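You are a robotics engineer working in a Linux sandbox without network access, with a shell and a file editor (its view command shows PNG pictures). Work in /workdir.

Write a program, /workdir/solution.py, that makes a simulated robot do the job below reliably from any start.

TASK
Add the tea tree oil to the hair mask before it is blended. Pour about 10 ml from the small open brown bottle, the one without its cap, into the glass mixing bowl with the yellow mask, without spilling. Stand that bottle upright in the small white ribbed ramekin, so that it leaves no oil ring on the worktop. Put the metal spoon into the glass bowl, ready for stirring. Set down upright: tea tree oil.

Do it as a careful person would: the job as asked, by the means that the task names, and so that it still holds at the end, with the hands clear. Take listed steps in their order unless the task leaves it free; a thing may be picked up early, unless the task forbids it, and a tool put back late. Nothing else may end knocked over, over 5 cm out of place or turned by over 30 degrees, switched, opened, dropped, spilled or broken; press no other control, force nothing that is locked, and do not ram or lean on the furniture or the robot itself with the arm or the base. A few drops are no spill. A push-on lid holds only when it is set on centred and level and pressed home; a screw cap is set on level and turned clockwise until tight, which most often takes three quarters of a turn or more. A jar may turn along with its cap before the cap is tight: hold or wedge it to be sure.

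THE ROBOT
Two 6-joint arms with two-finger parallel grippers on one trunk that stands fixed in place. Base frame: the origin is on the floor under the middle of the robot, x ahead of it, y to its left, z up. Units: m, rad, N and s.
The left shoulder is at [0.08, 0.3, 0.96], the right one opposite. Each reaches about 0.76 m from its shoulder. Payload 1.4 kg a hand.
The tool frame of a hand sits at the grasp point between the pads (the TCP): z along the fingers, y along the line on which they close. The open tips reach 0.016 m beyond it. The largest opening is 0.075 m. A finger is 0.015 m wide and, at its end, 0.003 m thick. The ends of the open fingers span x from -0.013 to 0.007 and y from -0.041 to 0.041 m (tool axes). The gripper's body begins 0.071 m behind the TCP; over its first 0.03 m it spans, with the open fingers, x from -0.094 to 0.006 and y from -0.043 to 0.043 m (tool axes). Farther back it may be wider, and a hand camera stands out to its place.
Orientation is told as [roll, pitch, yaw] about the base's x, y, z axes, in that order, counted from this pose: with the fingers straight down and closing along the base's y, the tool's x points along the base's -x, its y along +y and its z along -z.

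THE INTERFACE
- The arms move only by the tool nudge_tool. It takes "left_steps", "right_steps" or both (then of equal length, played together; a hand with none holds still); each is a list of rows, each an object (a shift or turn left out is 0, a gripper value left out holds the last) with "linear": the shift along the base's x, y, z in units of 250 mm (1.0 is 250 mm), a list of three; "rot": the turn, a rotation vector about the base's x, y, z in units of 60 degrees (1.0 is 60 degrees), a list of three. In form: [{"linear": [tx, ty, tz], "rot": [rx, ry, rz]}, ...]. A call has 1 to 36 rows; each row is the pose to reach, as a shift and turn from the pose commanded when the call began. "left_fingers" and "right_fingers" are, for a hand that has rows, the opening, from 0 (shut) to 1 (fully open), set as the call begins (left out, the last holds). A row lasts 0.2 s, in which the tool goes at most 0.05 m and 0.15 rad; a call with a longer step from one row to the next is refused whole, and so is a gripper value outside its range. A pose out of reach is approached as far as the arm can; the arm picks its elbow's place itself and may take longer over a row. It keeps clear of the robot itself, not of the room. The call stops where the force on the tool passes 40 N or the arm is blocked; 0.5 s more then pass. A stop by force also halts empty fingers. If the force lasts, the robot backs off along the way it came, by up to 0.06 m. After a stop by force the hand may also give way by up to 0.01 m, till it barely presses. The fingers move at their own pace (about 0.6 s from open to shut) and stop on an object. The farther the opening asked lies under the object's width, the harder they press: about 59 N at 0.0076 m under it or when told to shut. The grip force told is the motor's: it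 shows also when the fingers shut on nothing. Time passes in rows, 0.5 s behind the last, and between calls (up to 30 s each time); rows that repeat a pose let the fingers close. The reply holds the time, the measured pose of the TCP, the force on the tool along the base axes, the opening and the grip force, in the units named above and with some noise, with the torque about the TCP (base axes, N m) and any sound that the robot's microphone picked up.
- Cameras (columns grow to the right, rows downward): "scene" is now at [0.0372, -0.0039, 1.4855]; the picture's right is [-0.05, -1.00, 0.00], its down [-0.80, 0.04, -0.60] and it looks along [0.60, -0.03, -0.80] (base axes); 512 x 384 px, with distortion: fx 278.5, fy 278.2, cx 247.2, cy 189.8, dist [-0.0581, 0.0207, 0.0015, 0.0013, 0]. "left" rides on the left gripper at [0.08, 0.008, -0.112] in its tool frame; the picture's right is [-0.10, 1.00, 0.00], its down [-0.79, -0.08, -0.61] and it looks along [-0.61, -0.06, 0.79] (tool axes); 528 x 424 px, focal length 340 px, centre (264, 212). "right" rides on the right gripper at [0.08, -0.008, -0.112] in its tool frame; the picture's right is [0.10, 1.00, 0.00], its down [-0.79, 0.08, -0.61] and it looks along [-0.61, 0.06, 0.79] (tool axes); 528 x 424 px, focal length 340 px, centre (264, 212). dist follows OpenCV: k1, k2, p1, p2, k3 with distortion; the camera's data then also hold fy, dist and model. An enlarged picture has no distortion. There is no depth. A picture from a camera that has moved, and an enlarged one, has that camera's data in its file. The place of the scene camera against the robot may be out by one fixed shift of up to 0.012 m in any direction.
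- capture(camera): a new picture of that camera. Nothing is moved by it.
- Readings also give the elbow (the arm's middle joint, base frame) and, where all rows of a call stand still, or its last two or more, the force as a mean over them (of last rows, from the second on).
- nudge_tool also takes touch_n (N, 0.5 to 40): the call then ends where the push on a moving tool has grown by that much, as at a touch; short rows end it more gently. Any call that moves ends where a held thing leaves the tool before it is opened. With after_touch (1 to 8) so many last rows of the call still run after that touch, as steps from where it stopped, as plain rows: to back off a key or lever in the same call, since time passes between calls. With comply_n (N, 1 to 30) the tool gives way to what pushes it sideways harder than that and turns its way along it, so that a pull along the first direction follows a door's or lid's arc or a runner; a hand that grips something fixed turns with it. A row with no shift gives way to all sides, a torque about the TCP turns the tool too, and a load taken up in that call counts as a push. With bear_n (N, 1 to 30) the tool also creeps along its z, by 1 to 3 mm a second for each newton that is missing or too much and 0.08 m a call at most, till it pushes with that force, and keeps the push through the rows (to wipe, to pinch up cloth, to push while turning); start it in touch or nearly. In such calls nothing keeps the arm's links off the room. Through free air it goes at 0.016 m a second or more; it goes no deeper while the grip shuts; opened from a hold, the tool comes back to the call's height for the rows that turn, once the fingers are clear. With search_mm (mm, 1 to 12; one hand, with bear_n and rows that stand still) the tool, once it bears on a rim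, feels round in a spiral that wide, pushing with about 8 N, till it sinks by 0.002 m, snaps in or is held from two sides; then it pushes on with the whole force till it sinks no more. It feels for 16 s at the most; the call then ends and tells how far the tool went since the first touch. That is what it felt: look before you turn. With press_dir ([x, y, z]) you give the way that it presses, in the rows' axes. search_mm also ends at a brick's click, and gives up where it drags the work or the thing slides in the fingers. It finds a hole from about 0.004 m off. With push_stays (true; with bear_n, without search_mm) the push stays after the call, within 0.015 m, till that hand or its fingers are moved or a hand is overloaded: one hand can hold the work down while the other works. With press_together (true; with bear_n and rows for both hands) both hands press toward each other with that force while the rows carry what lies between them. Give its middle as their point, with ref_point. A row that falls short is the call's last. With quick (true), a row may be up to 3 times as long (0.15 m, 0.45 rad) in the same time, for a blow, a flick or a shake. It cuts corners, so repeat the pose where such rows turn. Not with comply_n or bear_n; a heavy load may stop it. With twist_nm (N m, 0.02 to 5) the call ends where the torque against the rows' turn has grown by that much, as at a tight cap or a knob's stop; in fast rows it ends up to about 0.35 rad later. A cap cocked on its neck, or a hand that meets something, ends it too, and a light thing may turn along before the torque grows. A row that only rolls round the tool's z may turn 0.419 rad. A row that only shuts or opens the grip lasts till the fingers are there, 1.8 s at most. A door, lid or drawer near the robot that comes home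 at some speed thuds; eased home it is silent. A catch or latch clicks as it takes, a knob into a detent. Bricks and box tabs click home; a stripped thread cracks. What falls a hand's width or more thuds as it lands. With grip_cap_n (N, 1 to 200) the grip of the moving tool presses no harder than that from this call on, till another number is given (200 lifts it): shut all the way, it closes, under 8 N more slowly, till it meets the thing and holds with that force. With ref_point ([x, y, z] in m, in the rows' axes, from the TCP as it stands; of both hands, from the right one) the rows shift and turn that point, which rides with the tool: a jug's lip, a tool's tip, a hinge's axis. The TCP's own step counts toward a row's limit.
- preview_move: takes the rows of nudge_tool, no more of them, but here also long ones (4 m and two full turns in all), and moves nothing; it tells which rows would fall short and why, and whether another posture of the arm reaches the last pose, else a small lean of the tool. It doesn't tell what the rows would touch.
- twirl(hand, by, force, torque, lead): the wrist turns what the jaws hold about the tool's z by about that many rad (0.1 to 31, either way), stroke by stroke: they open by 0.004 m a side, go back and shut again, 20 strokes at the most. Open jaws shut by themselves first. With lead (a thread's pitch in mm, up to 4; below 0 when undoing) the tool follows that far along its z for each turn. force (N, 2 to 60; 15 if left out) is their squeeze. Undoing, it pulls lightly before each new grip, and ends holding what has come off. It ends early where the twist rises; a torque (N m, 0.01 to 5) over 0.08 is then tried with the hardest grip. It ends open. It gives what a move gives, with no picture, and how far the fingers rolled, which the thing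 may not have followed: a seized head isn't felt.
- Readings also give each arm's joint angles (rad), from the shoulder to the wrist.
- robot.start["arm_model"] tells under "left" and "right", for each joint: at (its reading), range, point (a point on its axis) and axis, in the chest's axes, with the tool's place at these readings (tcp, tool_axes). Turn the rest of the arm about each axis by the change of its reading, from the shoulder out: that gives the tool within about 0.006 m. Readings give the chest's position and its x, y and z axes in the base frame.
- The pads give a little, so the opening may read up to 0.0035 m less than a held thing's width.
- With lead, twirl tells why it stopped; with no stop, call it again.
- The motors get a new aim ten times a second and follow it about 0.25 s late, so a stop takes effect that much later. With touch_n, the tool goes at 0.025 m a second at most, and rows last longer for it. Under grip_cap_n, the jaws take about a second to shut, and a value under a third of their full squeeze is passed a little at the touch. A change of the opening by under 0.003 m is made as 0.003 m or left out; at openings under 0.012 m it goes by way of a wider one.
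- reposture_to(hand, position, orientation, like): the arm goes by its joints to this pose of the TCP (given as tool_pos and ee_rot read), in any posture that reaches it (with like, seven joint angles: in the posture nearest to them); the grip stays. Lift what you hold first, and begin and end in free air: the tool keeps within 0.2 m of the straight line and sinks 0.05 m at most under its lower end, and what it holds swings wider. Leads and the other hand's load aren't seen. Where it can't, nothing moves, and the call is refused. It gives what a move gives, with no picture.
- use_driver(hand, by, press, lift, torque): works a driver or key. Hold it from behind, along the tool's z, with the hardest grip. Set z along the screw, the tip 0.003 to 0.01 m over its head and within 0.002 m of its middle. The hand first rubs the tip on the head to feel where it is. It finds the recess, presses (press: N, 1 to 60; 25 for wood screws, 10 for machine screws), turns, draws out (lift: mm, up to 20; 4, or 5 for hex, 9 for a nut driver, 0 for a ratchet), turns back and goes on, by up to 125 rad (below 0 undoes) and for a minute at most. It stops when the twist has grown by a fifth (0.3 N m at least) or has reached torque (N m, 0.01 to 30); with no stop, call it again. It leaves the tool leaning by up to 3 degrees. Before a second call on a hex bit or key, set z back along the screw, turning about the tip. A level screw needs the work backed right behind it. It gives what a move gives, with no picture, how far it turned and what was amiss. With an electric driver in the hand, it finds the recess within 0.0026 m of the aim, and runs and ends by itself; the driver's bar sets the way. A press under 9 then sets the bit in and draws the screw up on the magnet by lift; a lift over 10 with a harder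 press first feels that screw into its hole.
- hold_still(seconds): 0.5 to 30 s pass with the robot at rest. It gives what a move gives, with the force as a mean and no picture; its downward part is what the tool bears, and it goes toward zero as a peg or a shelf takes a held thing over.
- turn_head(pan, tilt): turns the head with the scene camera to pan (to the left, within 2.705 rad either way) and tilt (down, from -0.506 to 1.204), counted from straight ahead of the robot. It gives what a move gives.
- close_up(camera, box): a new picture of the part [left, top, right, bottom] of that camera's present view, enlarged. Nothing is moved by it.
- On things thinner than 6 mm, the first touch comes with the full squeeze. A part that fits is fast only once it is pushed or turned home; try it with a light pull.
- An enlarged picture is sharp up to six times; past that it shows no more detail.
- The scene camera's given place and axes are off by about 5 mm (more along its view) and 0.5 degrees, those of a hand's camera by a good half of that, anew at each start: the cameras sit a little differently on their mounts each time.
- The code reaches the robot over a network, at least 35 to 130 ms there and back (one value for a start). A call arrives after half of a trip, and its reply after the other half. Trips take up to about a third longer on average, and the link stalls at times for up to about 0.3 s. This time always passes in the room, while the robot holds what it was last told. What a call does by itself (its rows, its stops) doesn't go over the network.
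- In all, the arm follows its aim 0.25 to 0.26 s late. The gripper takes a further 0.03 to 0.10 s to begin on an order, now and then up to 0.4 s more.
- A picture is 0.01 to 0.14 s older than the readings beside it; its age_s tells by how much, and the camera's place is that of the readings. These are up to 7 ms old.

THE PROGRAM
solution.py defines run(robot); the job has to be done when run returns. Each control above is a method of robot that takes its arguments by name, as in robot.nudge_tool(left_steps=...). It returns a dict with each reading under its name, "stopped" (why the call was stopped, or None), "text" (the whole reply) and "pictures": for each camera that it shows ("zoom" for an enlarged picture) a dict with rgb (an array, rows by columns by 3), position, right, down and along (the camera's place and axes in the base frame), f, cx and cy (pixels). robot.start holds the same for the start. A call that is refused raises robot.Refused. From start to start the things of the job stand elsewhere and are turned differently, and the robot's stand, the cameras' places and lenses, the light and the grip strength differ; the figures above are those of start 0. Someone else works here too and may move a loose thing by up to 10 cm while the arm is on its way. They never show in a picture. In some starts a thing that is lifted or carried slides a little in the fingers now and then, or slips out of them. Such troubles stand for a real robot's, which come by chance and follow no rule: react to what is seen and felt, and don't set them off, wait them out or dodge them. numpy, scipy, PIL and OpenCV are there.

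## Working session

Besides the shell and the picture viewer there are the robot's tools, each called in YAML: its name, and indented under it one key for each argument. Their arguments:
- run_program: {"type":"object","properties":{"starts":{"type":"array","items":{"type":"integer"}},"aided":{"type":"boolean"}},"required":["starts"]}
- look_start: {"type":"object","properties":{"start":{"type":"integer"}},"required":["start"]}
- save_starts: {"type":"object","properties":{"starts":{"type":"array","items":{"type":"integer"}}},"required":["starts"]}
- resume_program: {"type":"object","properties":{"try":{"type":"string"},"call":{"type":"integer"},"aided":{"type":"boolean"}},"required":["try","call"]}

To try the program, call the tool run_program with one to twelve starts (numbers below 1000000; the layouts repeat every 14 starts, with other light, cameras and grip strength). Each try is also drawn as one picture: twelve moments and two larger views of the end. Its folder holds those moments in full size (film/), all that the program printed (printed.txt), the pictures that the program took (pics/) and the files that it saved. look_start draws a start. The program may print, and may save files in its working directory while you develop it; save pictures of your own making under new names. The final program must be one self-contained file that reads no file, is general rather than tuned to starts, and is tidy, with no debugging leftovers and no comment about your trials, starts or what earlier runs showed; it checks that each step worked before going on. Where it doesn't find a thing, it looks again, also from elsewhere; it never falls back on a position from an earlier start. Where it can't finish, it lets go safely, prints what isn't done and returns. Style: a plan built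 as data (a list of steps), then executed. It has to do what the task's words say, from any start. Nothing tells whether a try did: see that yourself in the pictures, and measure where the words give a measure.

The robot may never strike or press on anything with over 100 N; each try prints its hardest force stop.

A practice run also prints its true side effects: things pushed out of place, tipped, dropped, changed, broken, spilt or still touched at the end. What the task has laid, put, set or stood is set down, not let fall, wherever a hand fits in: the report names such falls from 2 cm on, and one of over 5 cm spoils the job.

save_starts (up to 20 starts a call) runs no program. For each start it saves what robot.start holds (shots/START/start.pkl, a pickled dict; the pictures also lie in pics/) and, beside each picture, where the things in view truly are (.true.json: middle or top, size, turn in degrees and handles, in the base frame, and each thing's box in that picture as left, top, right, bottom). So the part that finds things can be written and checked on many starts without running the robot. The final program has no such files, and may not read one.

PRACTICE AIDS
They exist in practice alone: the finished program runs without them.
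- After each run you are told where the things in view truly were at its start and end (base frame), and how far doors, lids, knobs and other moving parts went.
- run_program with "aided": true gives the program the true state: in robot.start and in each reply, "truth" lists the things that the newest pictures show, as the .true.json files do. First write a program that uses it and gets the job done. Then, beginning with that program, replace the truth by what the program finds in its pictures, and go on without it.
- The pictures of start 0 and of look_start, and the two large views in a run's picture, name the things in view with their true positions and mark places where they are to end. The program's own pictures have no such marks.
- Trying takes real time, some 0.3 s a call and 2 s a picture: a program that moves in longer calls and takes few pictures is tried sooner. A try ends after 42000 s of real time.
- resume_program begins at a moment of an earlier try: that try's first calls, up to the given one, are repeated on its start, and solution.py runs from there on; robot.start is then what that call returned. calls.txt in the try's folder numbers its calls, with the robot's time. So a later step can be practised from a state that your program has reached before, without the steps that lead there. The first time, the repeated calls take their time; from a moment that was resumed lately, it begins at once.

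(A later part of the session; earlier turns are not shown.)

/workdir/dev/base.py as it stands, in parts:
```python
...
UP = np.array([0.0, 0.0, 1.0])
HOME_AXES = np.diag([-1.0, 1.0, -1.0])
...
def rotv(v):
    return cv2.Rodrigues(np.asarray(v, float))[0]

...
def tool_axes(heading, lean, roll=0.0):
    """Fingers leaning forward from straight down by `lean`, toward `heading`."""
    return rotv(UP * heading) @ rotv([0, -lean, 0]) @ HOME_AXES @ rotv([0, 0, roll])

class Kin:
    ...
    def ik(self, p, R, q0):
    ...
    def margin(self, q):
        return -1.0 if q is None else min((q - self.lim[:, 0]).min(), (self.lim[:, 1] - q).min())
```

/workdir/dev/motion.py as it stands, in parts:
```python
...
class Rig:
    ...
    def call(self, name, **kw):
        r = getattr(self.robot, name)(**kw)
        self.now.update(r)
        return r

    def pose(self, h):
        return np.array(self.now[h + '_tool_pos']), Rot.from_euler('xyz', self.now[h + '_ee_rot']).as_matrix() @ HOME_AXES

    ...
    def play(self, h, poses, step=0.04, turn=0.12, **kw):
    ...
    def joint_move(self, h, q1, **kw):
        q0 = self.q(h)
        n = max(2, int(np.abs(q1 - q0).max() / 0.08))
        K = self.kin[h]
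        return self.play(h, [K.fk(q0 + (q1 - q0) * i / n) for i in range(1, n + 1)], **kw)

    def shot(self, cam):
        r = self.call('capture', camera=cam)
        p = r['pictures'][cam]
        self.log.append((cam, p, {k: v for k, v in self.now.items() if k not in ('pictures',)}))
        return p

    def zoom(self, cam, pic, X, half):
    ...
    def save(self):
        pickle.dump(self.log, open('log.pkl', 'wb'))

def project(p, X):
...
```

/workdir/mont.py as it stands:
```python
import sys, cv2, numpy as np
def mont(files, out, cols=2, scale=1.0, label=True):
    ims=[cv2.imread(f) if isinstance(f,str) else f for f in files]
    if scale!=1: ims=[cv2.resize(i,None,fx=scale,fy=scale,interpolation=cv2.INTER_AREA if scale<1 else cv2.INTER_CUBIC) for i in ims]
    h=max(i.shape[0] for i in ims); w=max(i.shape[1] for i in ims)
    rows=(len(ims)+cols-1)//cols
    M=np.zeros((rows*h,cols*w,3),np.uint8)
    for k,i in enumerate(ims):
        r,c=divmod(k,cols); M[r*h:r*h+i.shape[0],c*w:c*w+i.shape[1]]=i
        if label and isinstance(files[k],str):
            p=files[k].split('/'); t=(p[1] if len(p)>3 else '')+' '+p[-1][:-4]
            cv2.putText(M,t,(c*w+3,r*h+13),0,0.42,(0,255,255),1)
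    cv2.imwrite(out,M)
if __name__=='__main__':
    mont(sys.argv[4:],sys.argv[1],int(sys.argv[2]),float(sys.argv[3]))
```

View /workdir/tmp/a.png

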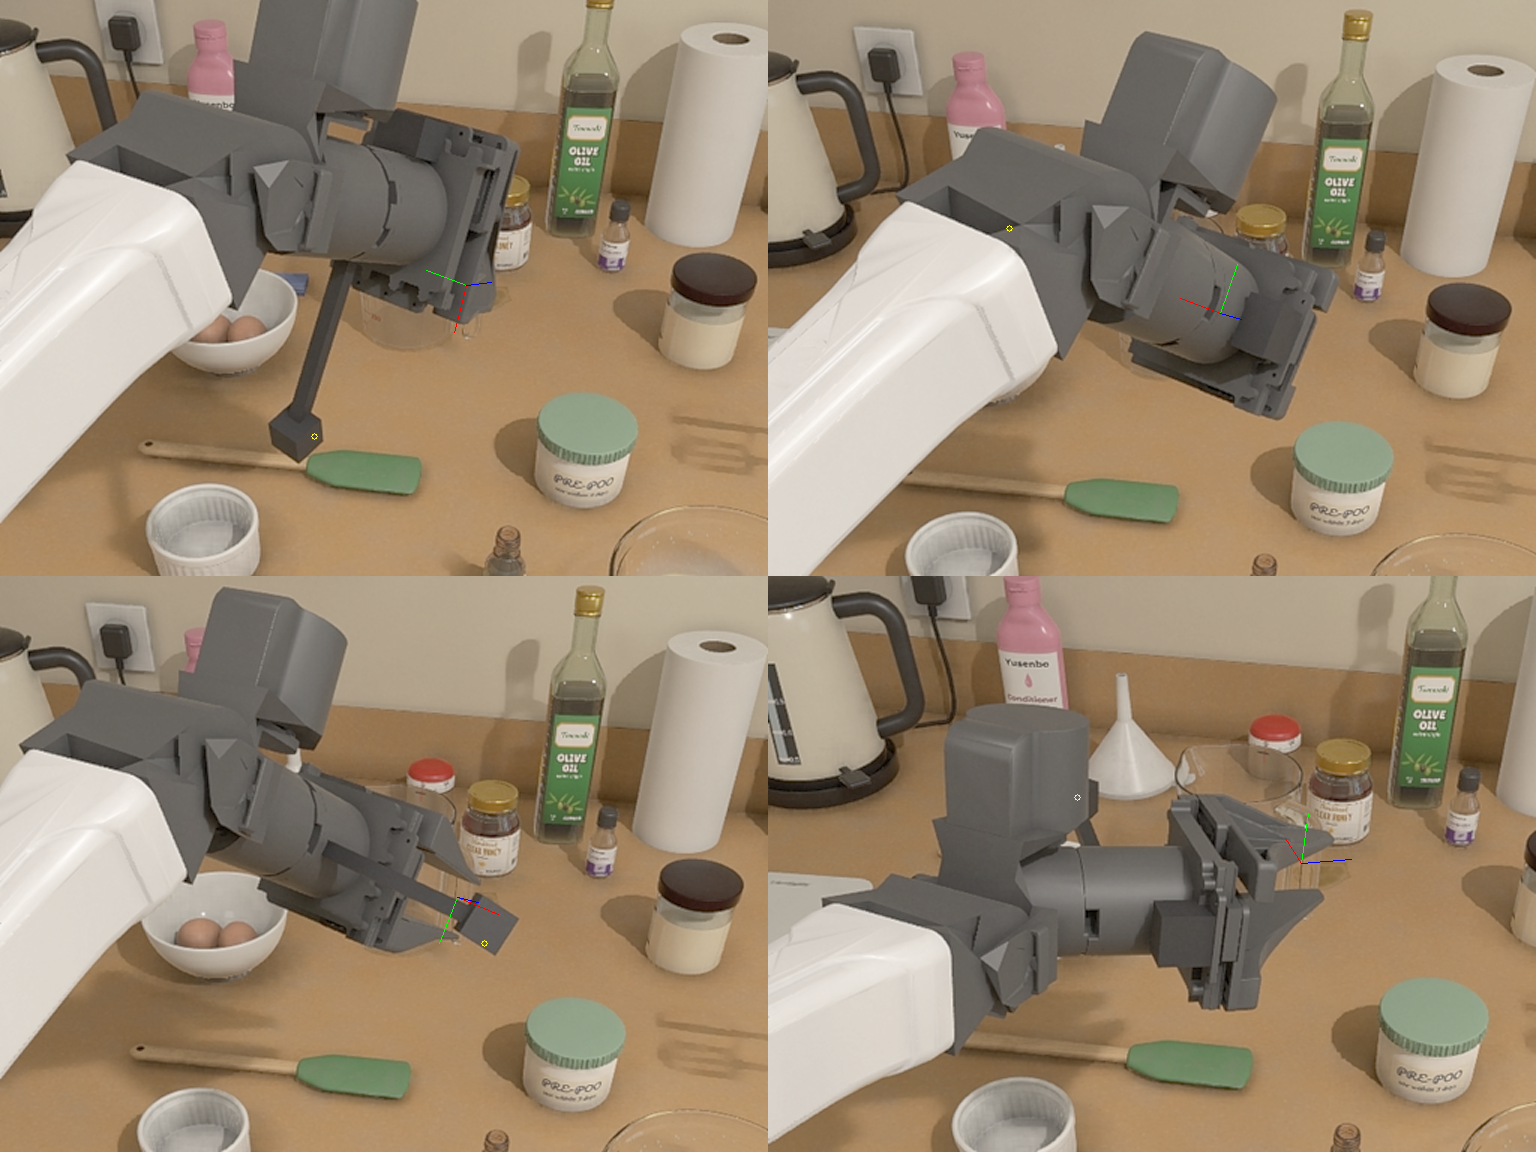

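View /workdir/tmp/b.png

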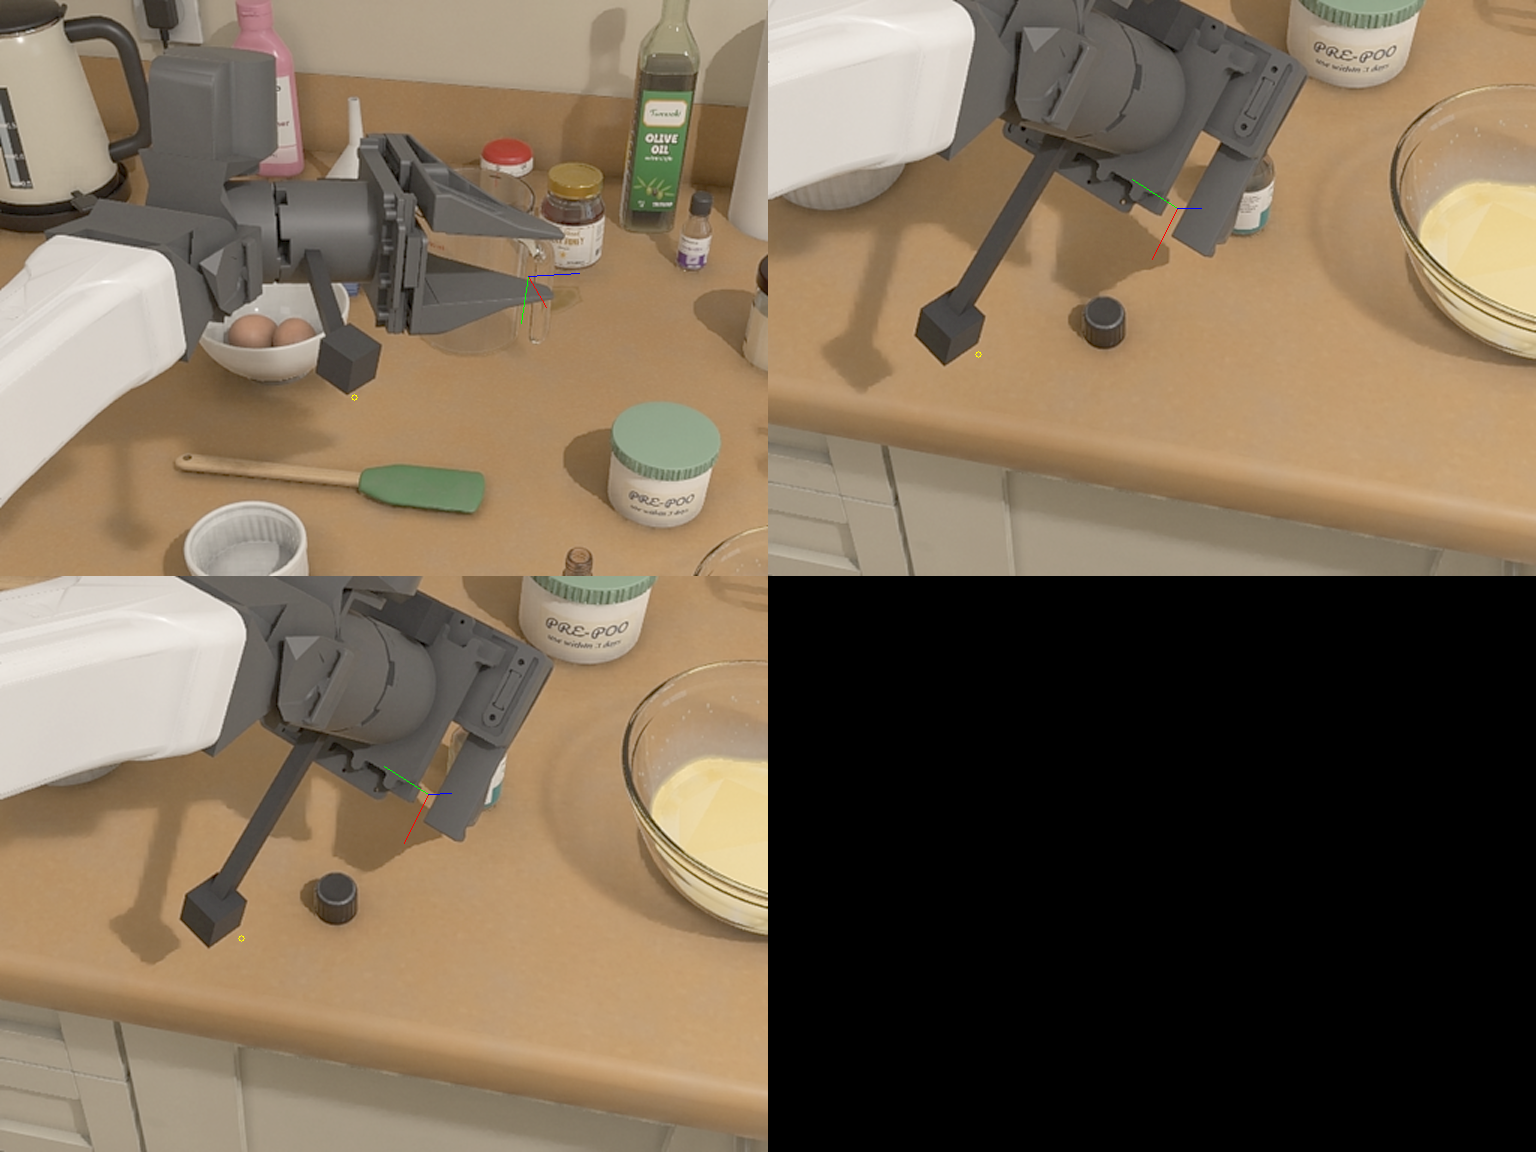

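View /workdir/tmp/c.png

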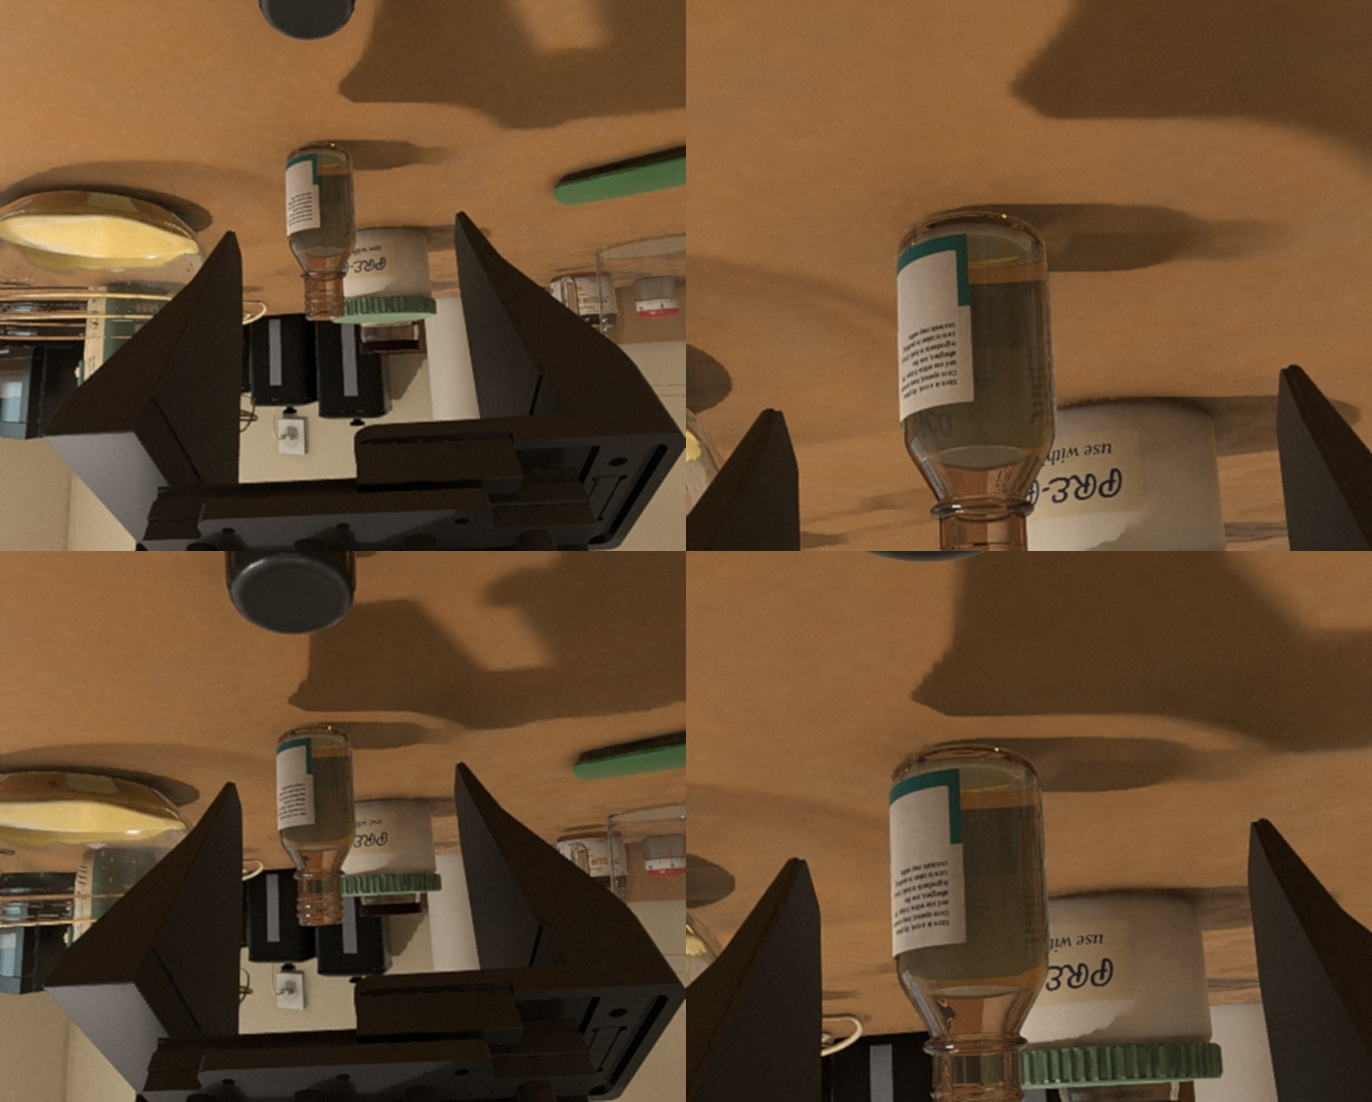

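```bash
cd /workdir; cat > dev/t3.py <<'EOF'
import sys; sys.path.insert(0,'dev'); sys.path.insert(0,'.')
from motion import *
np.set_printoptions(precision=4,suppress=True,linewidth=150)
L=pickle.load(open('runs/004_start0/log.pkl','rb'))
l=[x for x in L if x[0].startswith('left')]
cam,p,r=l[3]
P=np.array(r['left_tool_pos']);R=Rot.from_euler('xyz',r['left_ee_rot']).as_matrix()@HOME_AXES
C=R.T@(p['position']-P); A=R.T@np.array([p['right'],p['down'],p['along']]).T
print(C,A.T)
def bp(u,v,y):
    d=A@[(u-p['cx'])/p['f'],(v-p['cy'])/p['f'],1]
    return C+d*(y-C[1])/d[1]
for u,v in ((231,783),(241,800),(241,900),(239,1030),(145,953),(195,1030),(190,865)):
    print((u,v),bp(u/1.3,(v-551)/1.3,-0.0375))
for u,v in ((461,763),(456,790),(480,968),(540,922),(500,840)):
    print((u,v),bp(u/1.3,(v-551)/1.3,0.0375))
cam,p,r=l[4]
print({k:v for k,v in p.items() if k!='rgb'})
im=cv2.resize(p['rgb'][::-1,::-1,::-1].copy(),None,fx=2.5,fy=2.5,interpolation=cv2.INTER_CUBIC)
im=(255*(im/255.)**0.7).astype(np.uint8)
cv2.imwrite('tmp/a.png',im)
for z in (0.9,0.94,0.98): print(project(p,[0.544,0.037,z]))
EOF
python3 dev/t3.py
```

```text
[ 0.0802  0.0075 -0.1124] [[-0.0977  0.9951 -0.0003]
 [-0.7878 -0.0777 -0.6109]
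 [-0.608  -0.0594  0.7918]]
(231, 783) [ 0.0055 -0.0375  0.0136]
(241, 800) [-0.0047 -0.0375  0.0185]
(241, 900) [-0.0263 -0.0375 -0.0097]
(239, 1030) [-0.0491 -0.0375 -0.0428]
(145, 953) [ 0.0129 -0.0375 -0.0598]
(195, 1030) [-0.0182 -0.0375 -0.0588]
(190, 865) [ 0.0099 -0.0375 -0.0316]
(461, 763) [0.0084 0.0375 0.009 ]
(456, 790) [-0.0043  0.0375  0.0131]
(480, 968) [-0.039   0.0375 -0.0326]
(540, 922) [ 0.0132  0.0375 -0.0586]
(500, 840) [ 0.0117  0.0375 -0.0329]
{'position': array([0.3896, 0.1303, 0.9745]), 'right': array([0.534 , 0.8421, 0.0756]), 'down': array([ 0.006 , -0.0933,  0.9956]), 'along': array([ 0.8455, -0.5312, -0.0549]), 'f': 684.7, 'cx': 260.0, 'cy': 305.7, 'age_s': 0.022}
[253.4929  65.7865]
[264.7909 212.7129]
[276.3649 363.2283]
```

View /workdir/tmp/a.png

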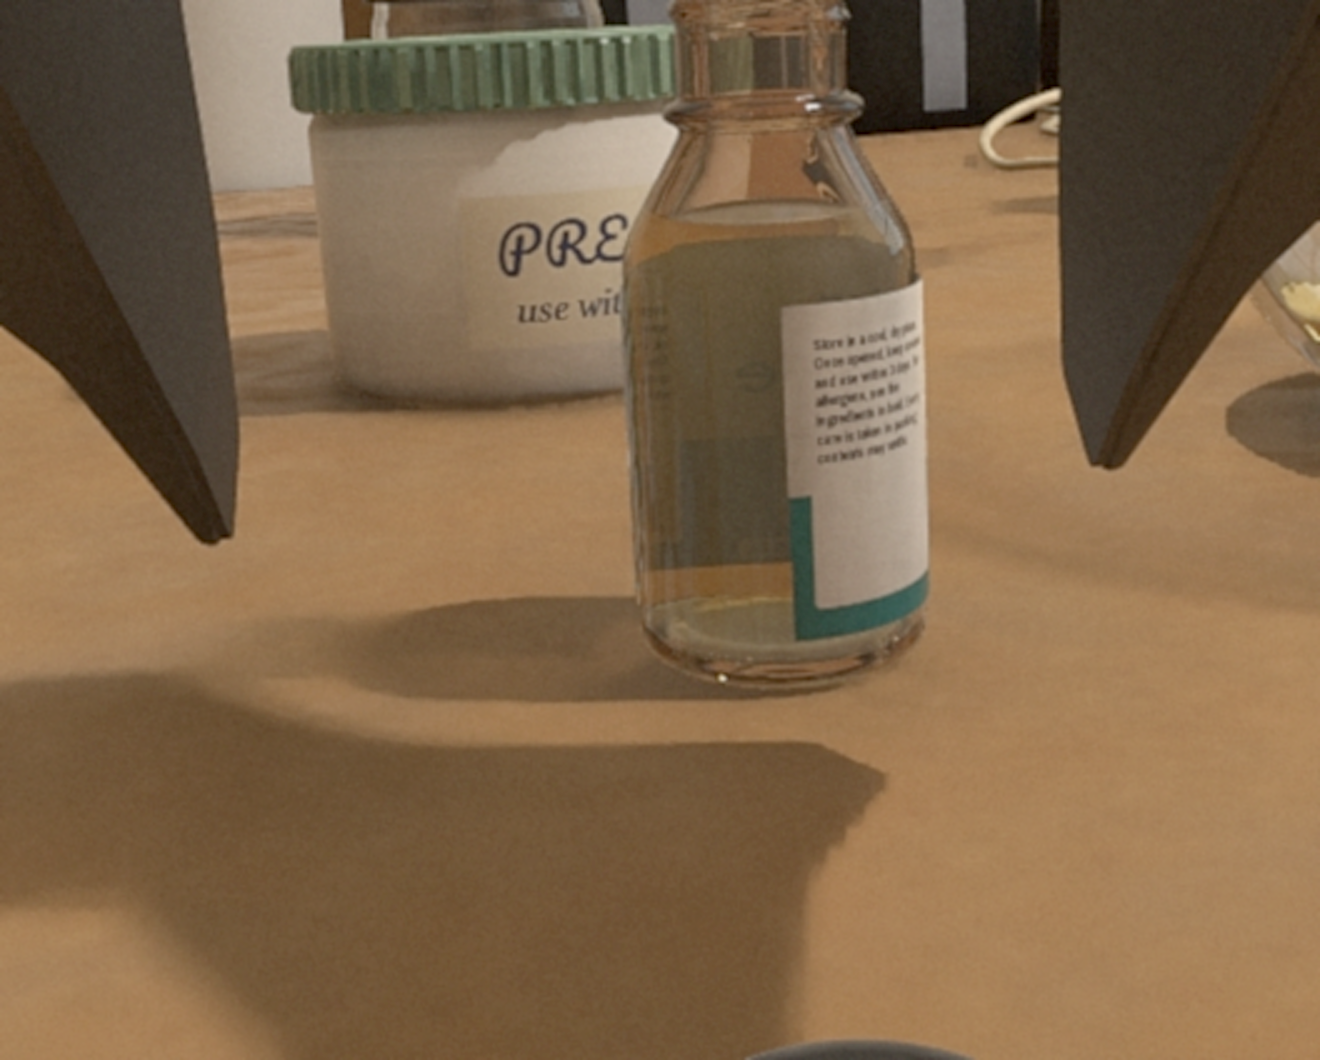

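```bash
cd /workdir; cat >> dev/t3.py <<'EOF'
def ray(p,u,v): return p['along']+p['right']*(u-p['cx'])/p['f']+p['down']*(v-p['cy'])/p['f']
B=p['position']+ray(p,215,168)*0.188; N=p['position']+ray(p,223,381)*0.181
print(B,N,np.linalg.norm(N-B),P)
EOF
python3 dev/t3.py | tail -1
cat > dev/t4.py <<'EOF'
import pickle,sys,json
sys.path.insert(0,'dev')
from base import *
np.set_printoptions(precision=2,suppress=True,linewidth=150)
d=pickle.load(open('shots/0/start.pkl','rb'))
K=Kin(d['arm_model']['left'],np.array(d['chest position']))
th=np.radians(50); Lm=0.05
def pour_pose(lip,az,psi,tilt):
    # az: where the mouth points; psi: turn of the tool about the bottle's axis
    Rb=rotv(UP*az)@rotv([0,tilt,0])
    R=Rb@tool_axes(psi,th)
    return lip-Rb@UP*Lm,R
for i in (0,2,4,5,9,12,13):
    T={t['name']:t for t in json.load(open(f'shots/{i}/pics/000_scene.true.json'))['things']}
    w=np.array(T['glass mixing bowl']['centre']); hw=np.arctan2(w[1]-.3,w[0]-.06)
    lip=np.array([w[0],w[1],1.03])-0.015*np.array([np.cos(hw),np.sin(hw),0])
    print(i,np.degrees(hw).round())
    for psi in (50,60,70,80,90,100):
        out=[]
        for az in range(-180,0,10):
            ms=[]
            for tilt in (75,100):
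                p,R=pour_pose(lip,hw+np.radians(az),np.radians(psi),np.radians(tilt))
                m=-1
                for q0 in ([-hw,.8,1.2,0,1.5,-1.5],[-hw,.8,1.2,0,2.3,-1.5],[-hw,.8,1.2,0,1.5,1.5]):
                    q=K.ik(p,R,q0); m=max(m,K.margin(q))
                    if m>0:break
                ms.append(m)
            if min(ms)>0.05: out.append((az,round(min(ms),2)))
        print('   psi',psi,[(a,float(b)) for a,b in out])
EOF
python3 dev/t4.py
```

```text
[0.5417 0.0236 0.9256] [0.5375 0.0241 0.9836] 0.058192931559934095 [0.5066 0.0576 0.962 ]
0 -42.0
   psi 50 [(-120, 0.05), (-110, 0.15), (-100, 0.29)]
   psi 60 [(-120, 0.11), (-110, 0.18), (-100, 0.27), (-90, 0.39)]
   psi 70 [(-150, 0.07), (-140, 0.11), (-130, 0.14), (-120, 0.17), (-110, 0.21), (-100, 0.26), (-90, 0.32), (-80, 0.43)]
   psi 80 [(-180, 0.07), (-170, 0.22), (-160, 0.23), (-150, 0.23), (-140, 0.24), (-130, 0.24), (-120, 0.25), (-110, 0.25), (-100, 0.26), (-90, 0.27), (-80, 0.28), (-70, 0.26)]
   psi 90 [(-180, 0.39), (-170, 0.48), (-160, 0.44), (-150, 0.41), (-140, 0.38), (-130, 0.35), (-120, 0.33), (-110, 0.3), (-100, 0.27), (-90, 0.23), (-80, 0.16)]
   psi 100 [(-180, 0.31), (-170, 0.36), (-160, 0.37), (-150, 0.38), (-140, 0.38), (-130, 0.38), (-120, 0.38), (-110, 0.36), (-100, 0.29), (-90, 0.2), (-80, 0.07)]
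2 -31.0
   psi 50 [(-110, 0.15)]
   psi 60 [(-120, 0.11), (-110, 0.18), (-100, 0.26)]
   psi 70 [(-150, 0.07), (-140, 0.11), (-130, 0.14), (-120, 0.17), (-110, 0.21), (-100, 0.26), (-90, 0.32)]
   psi 80 [(-180, 0.07), (-170, 0.22), (-160, 0.23), (-150, 0.23), (-140, 0.24), (-130, 0.24), (-120, 0.25), (-110, 0.25), (-100, 0.26), (-90, 0.27), (-80, 0.28)]
   psi 90 [(-180, 0.4), (-170, 0.48), (-160, 0.44), (-150, 0.41), (-140, 0.38), (-130, 0.35), (-120, 0.33), (-110, 0.3), (-100, 0.27), (-90, 0.23), (-80, 0.16)]
   psi 100 [(-180, 0.41), (-170, 0.44), (-160, 0.44), (-150, 0.44), (-140, 0.44), (-130, 0.44), (-120, 0.41), (-110, 0.36), (-100, 0.29), (-90, 0.2), (-80, 0.08)]
4 -46.0
   psi 50 [(-110, 0.15)]
   psi 60 [(-120, 0.11), (-110, 0.18), (-100, 0.26)]
   psi 70 [(-150, 0.07), (-140, 0.11), (-130, 0.14), (-120, 0.17), (-110, 0.21), (-100, 0.26), (-90, 0.32)]
   psi 80 [(-180, 0.08), (-170, 0.22), (-160, 0.23), (-150, 0.23), (-140, 0.24), (-130, 0.24), (-120, 0.25), (-110, 0.25), (-100, 0.26), (-90, 0.27), (-80, 0.28)]
   psi 90 [(-180, 0.4), (-170, 0.48), (-160, 0.44), (-150, 0.41), (-140, 0.38), (-130, 0.35), (-120, 0.33), (-110, 0.3), (-100, 0.27), (-90, 0.23), (-80, 0.16)]
   psi 100 [(-180, 0.42), (-170, 0.45), (-160, 0.45), (-150, 0.45), (-140, 0.45), (-130, 0.45), (-120, 0.41), (-110, 0.36), (-100, 0.29), (-90, 0.2), (-80, 0.08)]
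5 -47.0
   psi 50 [(-120, 0.06), (-110, 0.17), (-100, 0.31), (-90, 0.5), (-80, 0.44)]
   psi 60 [(-120, 0.11), (-110, 0.19), (-100, 0.28), (-90, 0.41), (-80, 0.41), (-70, 0.28)]
   psi 70 [(-150, 0.07), (-140, 0.11), (-130, 0.14), (-120, 0.18), (-110, 0.22), (-100, 0.27), (-90, 0.33), (-80, 0.4), (-70, 0.23), (-60, 0.12)]
   psi 80 [(-170, 0.22), (-160, 0.23), (-150, 0.23), (-140, 0.24), (-130, 0.24), (-120, 0.25), (-110, 0.25), (-100, 0.26), (-90, 0.27), (-80, 0.28), (-70, 0.23)]
   psi 90 [(-180, 0.37), (-170, 0.4), (-160, 0.41), (-150, 0.4), (-140, 0.38), (-130, 0.35), (-120, 0.33), (-110, 0.3), (-100, 0.26), (-90, 0.22), (-80, 0.14)]
   psi 100 [(-170, 0.12), (-160, 0.16), (-150, 0.18), (-140, 0.18), (-130, 0.19), (-120, 0.19), (-110, 0.19), (-100, 0.18), (-90, 0.15)]
9 -40.0
   psi 50 []
   psi 60 [(-120, 0.11), (-110, 0.18), (-100, 0.26)]
   psi 70 [(-150, 0.07), (-140, 0.11), (-130, 0.14), (-120, 0.17), (-110, 0.21), (-100, 0.26), (-90, 0.32)]
   psi 80 [(-180, 0.08), (-170, 0.22), (-160, 0.23), (-150, 0.23), (-140, 0.24), (-130, 0.24), (-120, 0.25), (-110, 0.25), (-100, 0.26), (-90, 0.27), (-80, 0.28)]
   psi 90 [(-180, 0.4), (-170, 0.48), (-160, 0.44), (-150, 0.41), (-140, 0.38), (-130, 0.35), (-120, 0.33), (-110, 0.3), (-100, 0.27), (-90, 0.23), (-80, 0.16)]
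   psi 100 [(-180, 0.45), (-170, 0.47), (-160, 0.47), (-150, 0.47), (-140, 0.47), (-130, 0.47), (-120, 0.41), (-110, 0.36), (-100, 0.29), (-90, 0.2), (-80, 0.08)]
12 -54.0
   psi 50 [(-120, 0.05), (-110, 0.16), (-100, 0.29), (-90, 0.47)]
   psi 60 [(-120, 0.11), (-110, 0.18), (-100, 0.27), (-90, 0.4), (-80, 0.42)]
   psi 70 [(-150, 0.07), (-140, 0.11), (-130, 0.14), (-120, 0.17), (-110, 0.21), (-100, 0.26), (-90, 0.33), (-80, 0.42), (-70, 0.25)]
   psi 80 [(-180, 0.06), (-170, 0.22), (-160, 0.23), (-150, 0.23), (-140, 0.24), (-130, 0.24), (-120, 0.25), (-110, 0.25), (-100, 0.26), (-90, 0.27), (-80, 0.28), (-70, 0.25)]
   psi 90 [(-180, 0.39), (-170, 0.49), (-160, 0.44), (-150, 0.41), (-140, 0.38), (-130, 0.35), (-120, 0.33), (-110, 0.3), (-100, 0.27), (-90, 0.22), (-80, 0.15)]
   psi 100 [(-180, 0.21), (-170, 0.27), (-160, 0.3), (-150, 0.31), (-140, 0.31), (-130, 0.31), (-120, 0.31), (-110, 0.32), (-100, 0.28), (-90, 0.19), (-80, 0.06)]
13 -34.0
   psi 50 [(-120, 0.05), (-110, 0.15), (-100, 0.29)]
   psi 60 [(-120, 0.11), (-110, 0.18), (-100, 0.27), (-90, 0.39)]
   psi 70 [(-150, 0.07), (-140, 0.11), (-130, 0.14), (-120, 0.17), (-110, 0.21), (-100, 0.26), (-90, 0.32), (-80, 0.43)]
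   psi 80 [(-180, 0.07), (-170, 0.22), (-160, 0.23), (-150, 0.23), (-140, 0.24), (-130, 0.24), (-120, 0.25), (-110, 0.25), (-100, 0.26), (-90, 0.27), (-80, 0.28), (-70, 0.26)]
   psi 90 [(-180, 0.39), (-170, 0.48), (-160, 0.44), (-150, 0.41), (-140, 0.38), (-130, 0.35), (-120, 0.33), (-110, 0.3), (-100, 0.27), (-90, 0.23), (-80, 0.16)]
   psi 100 [(-180, 0.31), (-170, 0.36), (-160, 0.37), (-150, 0.38), (-140, 0.38), (-130, 0.38), (-120, 0.39), (-110, 0.36), (-100, 0.29), (-90, 0.2), (-80, 0.07)]
```

```bash
cd /workdir; cat > solution.py <<'EOF'
import sys
sys.path.insert(0, '/workdir/dev')
from motion import *
np.set_printoptions(precision=4,suppress=True,linewidth=150)
def tr(r,n='tea tree oil bottle'):
    for t in r['truth']:
        if t['name']==n: return {k:v for k,v in t.items() if k!='name'}

def run(robot):
    g = Rig(robot)
    T = {t['name']: t for t in robot.start['truth']}
    for h, s in (('left', 1), ('right', -1)):
        p, R = g.pose(h)
        g.play(h, [(np.array([p[0], p[1], 1.02]), R)])
    K = g.kin['right']
    g.joint_move('right', K.ik(np.array([0.3, -0.62, 1.12]), tool_axes(-0.9, 0.7), K.at))
    K = g.kin['left']
    g.call('turn_head', pan=0.0, tilt=0.85)
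    b = np.array([0.540, 0.024, 0.9556])
    hb = np.arctan2(b[1] - .3, b[0] - .06)
    th = 0.95
    R = tool_axes(hb, th)
    d = np.array([np.cos(hb), np.sin(hb), 0])
    g.joint_move('left', K.ik(b - 0.06 * d + UP * 0.12, R, K.at), left_fingers=1)
    g.play('left', [(b - 0.05 * d + UP * 0.02, R)])
    g.play('left', [(b - 0.04 * d + UP * 0.005, R)])
    p = g.shot('left')
    g.play('left', [(b, R)], step=0.01)
    g.play('left', [(b, R)], step=0.01)
    p = g.shot('left'); print(tr(g.now))
    g.call('nudge_tool', left_steps=[{}]*7, left_fingers=0, grip_cap_n=30)
    print(g.now['text'])
    p = g.shot('left'); print(tr(g.now))
    g.play('left', [(b+UP*0.14, R)], step=0.02)
    p = g.shot('left'); print(tr(g.now), g.pose('left')[0])
    g.zoom('left', p, g.pose('left')[0]+UP*0.01, 0.07)
    w = np.array(T['glass mixing bowl']['centre']); hw = np.arctan2(w[1]-.3, w[0]-.06)
    Lm = 0.05
    lip = np.array([w[0], w[1], 1.07]) - 0.015*np.array([np.cos(hw), np.sin(hw), 0])
    def pour_pose(tilt):
        Rb = rotv(UP*(hw+np.radians(100))) @ rotv([0, tilt, 0])
        return lip - Rb@UP*Lm + UP*0.07*max(0,np.cos(tilt))**2, Rb @ tool_axes(np.radians(-70), th)
    g.play('left', [pour_pose(0)], step=0.03)
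    KR = g.kin['right']
    Rr = tool_axes(0.55, 0.9)
    cam = np.array([w[0], w[1], 1.05]) - 0.26*np.array([np.cos(.55), np.sin(.55), 0]) + UP*0.04
    pr = cam - Rr @ [0.08, -0.008, -0.112]
    pr = np.array([w[0]-0.06, w[1]-0.17, 1.08]); Rr = tool_axes(1.1, 0.85)
    q = KR.ik(pr, Rr, KR.at); print(q, KR.margin(q))
    g.joint_move('right', q)
    last = 0
    for a in [30, 50, 60, 66, 70, 74, 78, 82, 86, 90, 94, 98]:
        g.play('left', [pour_pose(np.radians(x)) for x in np.linspace(last, a, 6)[1:]], turn=0.08)
        last = a
        ps = g.shot('scene')
        P = pour_pose(np.radians(a))[0]
        print(a, g.now['t'], tr(g.now), g.pose('left')[0], [l for l in g.now['text'].split('\n') if 'sound' in l or 'hear' in l])
        g.zoom('scene', ps, lip-UP*0.06, 0.12)
        g.shot('left')
        g.shot('right')
    g.play('left', [pour_pose(np.radians(x)) for x in np.linspace(last, 0, 12)[1:]])
    p = g.shot('left'); print(tr(g.now), g.pose('left')[0])
    g.zoom('left', p, g.pose('left')[0]+UP*0.01, 0.07)
    g.shot('right')
    ps = g.shot('scene')
    g.zoom('scene', ps, lip-UP*0.06, 0.12)
    g.save()
EOF
```

```text
(no output)
```

run_program:
  starts: [0]
  aided: true

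```text
start 0: the program ran to its end; ended at 57 s after 84 calls; force stops 0; side effects: tea tree oil tipped; tea tree oil is still touched; picture: runs/005_start0/film.png
truly, at the start (base frame, m): tea tree oil bottle middle [0.544, 0.037, 0.94], turned 18.0 degrees; glass mixing bowl middle [0.528, -0.124, 0.937], turned 174.0 degrees; ramekin middle [0.543, 0.285, 0.923], turned 140.0 degrees; spoon middle [0.513, -0.382, 0.909], turned 162.0 degrees; lid middle [0.45, 0.1, 0.909], turned -90.0 degrees; silicone spatula middle [0.668, 0.26, 0.906], turned -87.0 degrees; top left kitchen unit drawer middle [0.628, 0.478, 0.77], slid to 0.0 (shut 0.0, open 0.475); middle kitchen unit cupboard door middle [0.429, -0.371, 0.505], turned to 0.0 degrees (shut 0.0, open 94.0); hand mixer middle [0.704, -0.383, 0.988], turned -88.0 degrees; left beater middle [0.674, -0.258, 1.051], turned 90.0 degrees; right beater middle [0.717, -0.258, 1.051], turned 90.0 degrees; second left kitchen unit drawer middle [0.628, 0.478, 0.628], slid to 0.0 (shut 0.0, open 0.475)
truly, at the end (base frame, m): tea tree oil bottle middle [0.493, -0.107, 1.016], turned 39.0 degrees; glass mixing bowl middle [0.528, -0.124, 0.937], turned 174.0 degrees; ramekin middle [0.543, 0.285, 0.923], turned 140.0 degrees; spoon middle [0.513, -0.382, 0.909], turned 162.0 degrees; left mixer spindle middle [0.674, -0.333, 1.051], turned to -0.0 degrees (shut 0.0, open 360.0); left beater middle [0.674, -0.258, 1.051], turned 90.0 degrees; lid middle [0.45, 0.1, 0.909], turned -90.0 degrees; green lid of the storage pot middle [0.705, -0.015, 0.962], turned -84.0 degrees; white storage pot middle [0.705, -0.015, 0.933], turned -84.0 degrees; hand mixer middle [0.704, -0.383, 0.988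], turned -88.0 degrees; right beater middle [0.717, -0.258, 1.051], turned 90.0 degrees; mixer speed slider middle [0.692, -0.449, 1.001], slid to -0.0 (shut 0.0, open 0.024); silicone spatula middle [0.668, 0.26, 0.906], turned -87.0 degrees; brown lid of the conditioner jar middle [0.94, -0.127, 0.987], turned 120.0 degrees
truly, parts that move: top left kitchen unit drawer slides from 0 (shut) to 475 (open) mm: 0 at the start, 0 to 0 on the way, 0 at the end; middle kitchen unit cupboard door turns from 0 (shut) to 94 (open) degrees: 0 at the start, 0 to 0 on the way, 0 at the end; second left kitchen unit drawer slides from 0 (shut) to 475 (open) mm: 0 at the start, 0 to 0 on the way, 0 at the end; left kitchen unit cupboard door turns from 0 (shut) to 94 (open) degrees: 0 at the start, 0 to 0 on the way, 0 at the end; left mixer spindle turns from 0 (shut) to 360 (open) degrees: -0 at the start, -0 to -0 on the way, -0 at the end; right mixer spindle turns from 0 (shut) to 360 (open) degrees: 0 at the start, 0 to 0 on the way, 0 at the end; mixer speed slider slides from 0 (shut) to 24 (open) mm: -0 at the start, -0 to -0 on the way, -0 at the end
 1: the arm is stretched; short by 0.016 m and 0.052 rad)']
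30 28.9 {'centre': [0.523, -0.048, 1.06], 'size': [0.032, 0.032, 0.08], 'yaw': 30.0, 'tilt': 3, 'foot_top_z': [1.019, 1.101]} [ 0.5237 -0.0711  1.085 ] []
!! None ['left hand out of reach, approached as far as the arm can: row 1 (row 1: the arm is stretched; short by 0.005 m and 0.035 rad)']
50 30.5 {'centre': [0.521, -0.051, 1.057], 'size': [0.032, 0.032, 0.08], 'yaw': 30.0, 'tilt': 2, 'foot_top_z': [1.017, 1.098]} [ 0.5212 -0.0732  1.0817] []
!! None ['left hand out of reach, approached as far as the arm can: row 2 (row 2: the arm is stretched; short by 0.007 m and 0.07 rad)']
60 31.9 {'centre': [0.516, -0.058, 1.054], 'size': [0.032, 0.032, 0.08], 'yaw': 31.0, 'tilt': 3, 'foot_top_z': [1.013, 1.095]} [ 0.516  -0.0775  1.0504] []
66 36.3 {'centre': [0.506, -0.14, 1.059], 'size': [0.032, 0.032, 0.08], 'yaw': 30.0, 'tilt': 62, 'foot_top_z': [1.022, 1.095]} [ 0.4957 -0.1557  1.0816] []
70 38.5 {'centre': [0.502, -0.139, 1.042], 'size': [0.032, 0.032, 0.08], 'yaw': 22.0, 'tilt': 67, 'foot_top_z': [1.008, 1.077]} [ 0.4905 -0.1539  1.0638] []
74 40.5 {'centre': [0.503, -0.14, 1.043], 'size': [0.032, 0.032, 0.08], 'yaw': 17.0, 'tilt': 71, 'foot_top_z': [1.011, 1.075]} [ 0.4911 -0.1544  1.0646] []
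78 42.5 {'centre': [0.505, -0.142, 1.036], 'size': [0.032, 0.032, 0.08], 'yaw': 13.0, 'tilt': 75, 'foot_top_z': [1.006, 1.065]} [ 0.4922 -0.1561  1.0582] []
82 44.5 {'centre': [0.505, -0.142, 1.042], 'size': [0.032, 0.032, 0.08], 'yaw': 5.0, 'tilt': 79, 'foot_top_z': [1.015, 1.069]} [ 0.4905 -0.1557  1.0642] []
86 46.4 {'centre': [0.505, -0.144, 1.048], 'size': [0.032, 0.032, 0.08], 'yaw': -5.0, 'tilt': 83, 'foot_top_z': [1.024, 1.073]} [ 0.4906 -0.157   1.0711] []
90 48.4 {'centre': [0.506, -0.143, 1.044], 'size': [0.032, 0.032, 0.08], 'yaw': -15.0, 'tilt': 87, 'foot_top_z': [1.021, 1.066]} [ 0.4902 -0.1567  1.0675] []
94 50.4 {'centre': [0.508, -0.144, 1.053], 'size': [0.032, 0.032, 0.08], 'yaw': -31.0, 'tilt': 91, 'foot_top_z': [1.033, 1.074]} [ 0.4904 -0.1557  1.0767] []
98 52.6 {'centre': [0.509, -0.145, 1.054], 'size': [0.032, 0.032, 0.08], 'yaw': -43.0, 'tilt': 95, 'foot_top_z': [1.031, 1.077]} [ 0.4907 -0.1556  1.0783] []
!! None ['left hand out of reach, approached as far as the arm can: row 14 (row 14: the arm is stretched; short by 0.006 m and 0.087 rad)']
{'centre': [0.496, -0.109, 1.03], 'size': [0.032, 0.032, 0.08], 'yaw': 38.0, 'tilt': 38, 'foot_top_z': [0.987, 1.073]} [ 0.4972 -0.1364  1.0948]
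```

```bash
cd /workdir; head -40 runs/005_start0/printed.txt | cut -c1-250; cat > dev/t5.py <<'EOF'
import sys; sys.path.insert(0,'dev'); sys.path.insert(0,'.')
from motion import *
from mont import mont
L=pickle.load(open(sys.argv[1]+'/log.pkl','rb'))
g=lambda im:(255*(im/255.)**0.75).astype(np.uint8)
for c,out in (('scene_zoom','a'),('left','b'),('right','c')):
    ims=[g(p['rgb'][:,:,::-1]) for cam,p,r in L if cam==c]
    if c=='left': ims=[i[::-1,::-1][40:340,110:410] for i in ims]
    if c=='right': ims=[i[::-1,::-1][40:340,110:410] for i in ims]
    print(c,len(ims))
    mont(ims[-10:-1],f'tmp/{out}.png',3, 1 if c=='scene_zoom' else 1.5)
EOF
python3 dev/t5.py runs/005_start0
```

```text
{'centre': [0.544, 0.037, 0.94], 'size': [0.032, 0.032, 0.08], 'yaw': 18.0, 'tilt': 0, 'foot_top_z': [0.9, 0.98]}
t: 18.2
left_tool_pos: [0.541, 0.0243, 0.9557]
left_ee_rot: [-0.003, -0.949, -0.515]
left_ft_force: [-2.8, 2.4, 0.1]
left_mean force: [-3.49, 1.82, -0.03]
left_torque: [0.0, -0.01, 0.02]
left_opening: 0.0304
left_gripper_force: 27.4
left_joint angles: [0.52, 0.475, 0.0, 1.59, 0.127, 1.571, 0.002]
left_elbow: [0.182, 0.2301, 1.1952]
right_tool_pos: [0.3002, -0.6168, 1.122]
right_ee_rot: [0.0, -0.7, -0.904]
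right_ft_force: [-1.1, 3.2, -2.7]
right_mean force: [-1.41, 2.66, -2.69]
right_torque: [0.05, 0.03, -0.04]
right_opening: 0.075
right_gripper_force: 0.1
right_joint angles: [-0.927, 0.117, 0.0, 1.234, 1.093, 1.557, -0.017]
right_elbow: [0.0911, -0.3409, 1.222]
left joints allow a turn about the tool's z of: [2.094, -2.094]
chest position: [0.0001, 0.0, 0.96]
chest axes: [[1.0, 0.0, 0.0], [0.0, 1.0, 0.0], [0.0, 0.0, 1.0]]
head pan, tilt: [0.002, 0.85]
{'centre': [0.544, 0.037, 0.94], 'size': [0.032, 0.032, 0.08], 'yaw': 18.0, 'tilt': 0, 'foot_top_z': [0.9, 0.98]}
{'centre': [0.543, 0.038, 1.077], 'size': [0.032, 0.032, 0.08], 'yaw': 18.0, 'tilt': 0, 'foot_top_z': [1.037, 1.117]} [0.5395 0.0248 1.0924]
!! None ['left hand out of reach, approached as far as the arm can: row 4 (row 4: the arm is stretched; short by 0.018 m and 0.035 rad)']
[-0.2149  0.3729  1.0812  1.4069  0.7571 -1.1932] 0.12899548974550634
!! None ['left hand out of reach, approached as far as the arm can: row 1 (row 1: the arm is stretched; short by 0.016 m and 0.052 rad)']
30 28.9 {'centre': [0.523, -0.048, 1.06], 'size': [0.032, 0.032, 0.08], 'yaw': 30.0, 'tilt': 3, 'foot_top_z': [1.019, 1.101]} [ 0.5237 -0.0711  1.085 ] []
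!! None ['left hand out of reach, approached as far as the arm can: row 1 (row 1: the arm is stretched; short by 0.005 m and 0.035 rad)']
50 30.5 {'centre': [0.521, -0.051, 1.057], 'size': [0.032, 0.032, 0.08], 'yaw': 30.0, 'tilt': 2, 'foot_top_z': [1.017, 1.098]} [ 0.5212 -0.0732  1.0817] []
!! None ['left hand out of reach, approached as far as the arm can: row 2 (row 2: the arm is stretched; short by 0.007 m and 0.07 rad)']
60 31.9 {'centre': [0.516, -0.058, 1.054], 'size': [0.032, 0.032, 0.08], 'yaw': 31.0, 'tilt': 3, 'foot_top_z': [1.013, 1.095]} [ 0.516  -0.0775  1.0504] []
66 36.3 {'centre': [0.506, -0.14, 1.059], 'size': [0.032, 0.032, 0.08], 'yaw': 30.0, 'tilt': 62, 'foot_top_z': [1.022, 1.095]} [ 0.4957 -0.1557  1.0816] []
70 38.5 {'centre': [0.502, -0.139, 1.042], 'size': [0.032, 0.032, 0.08], 'yaw': 22.0, 'tilt': 67, 'foot_top_z': [1.008, 1.077]} [ 0.4905 -0.1539  1.0638] []
74 40.5 {'centre': [0.503, -0.14, 1.043], 'size': [0.032, 0.032, 0.08], 'yaw': 17.0, 'tilt': 71, 'foot_top_z': [1.011, 1.075]} [ 0.4911 -0.1544  1.0646] []
78 42.5 {'centre': [0.505, -0.142, 1.036], 'size': [0.032, 0.032, 0.08], 'yaw': 13.0, 'tilt': 75, 'foot_top_z': [1.006, 1.065]} [ 0.4922 -0.1561  1.0582] []
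82 44.5 {'centre': [0.505, -0.142, 1.042], 'size': [0.032, 0.032, 0.08], 'yaw': 5.0, 'tilt': 79, 'foot_top_z': [1.015, 1.069]} [ 0.4905 -0.1557  1.0642] []
86 46.4 {'centre': [0.505, -0.144, 1.048], 'size': [0.032, 0.032, 0.08], 'yaw': -5.0, 'tilt': 83, 'foot_top_z': [1.024, 1.073]} [ 0.4906 -0.157   1.0711] []
scene_zoom 13
left 17
right 13
```

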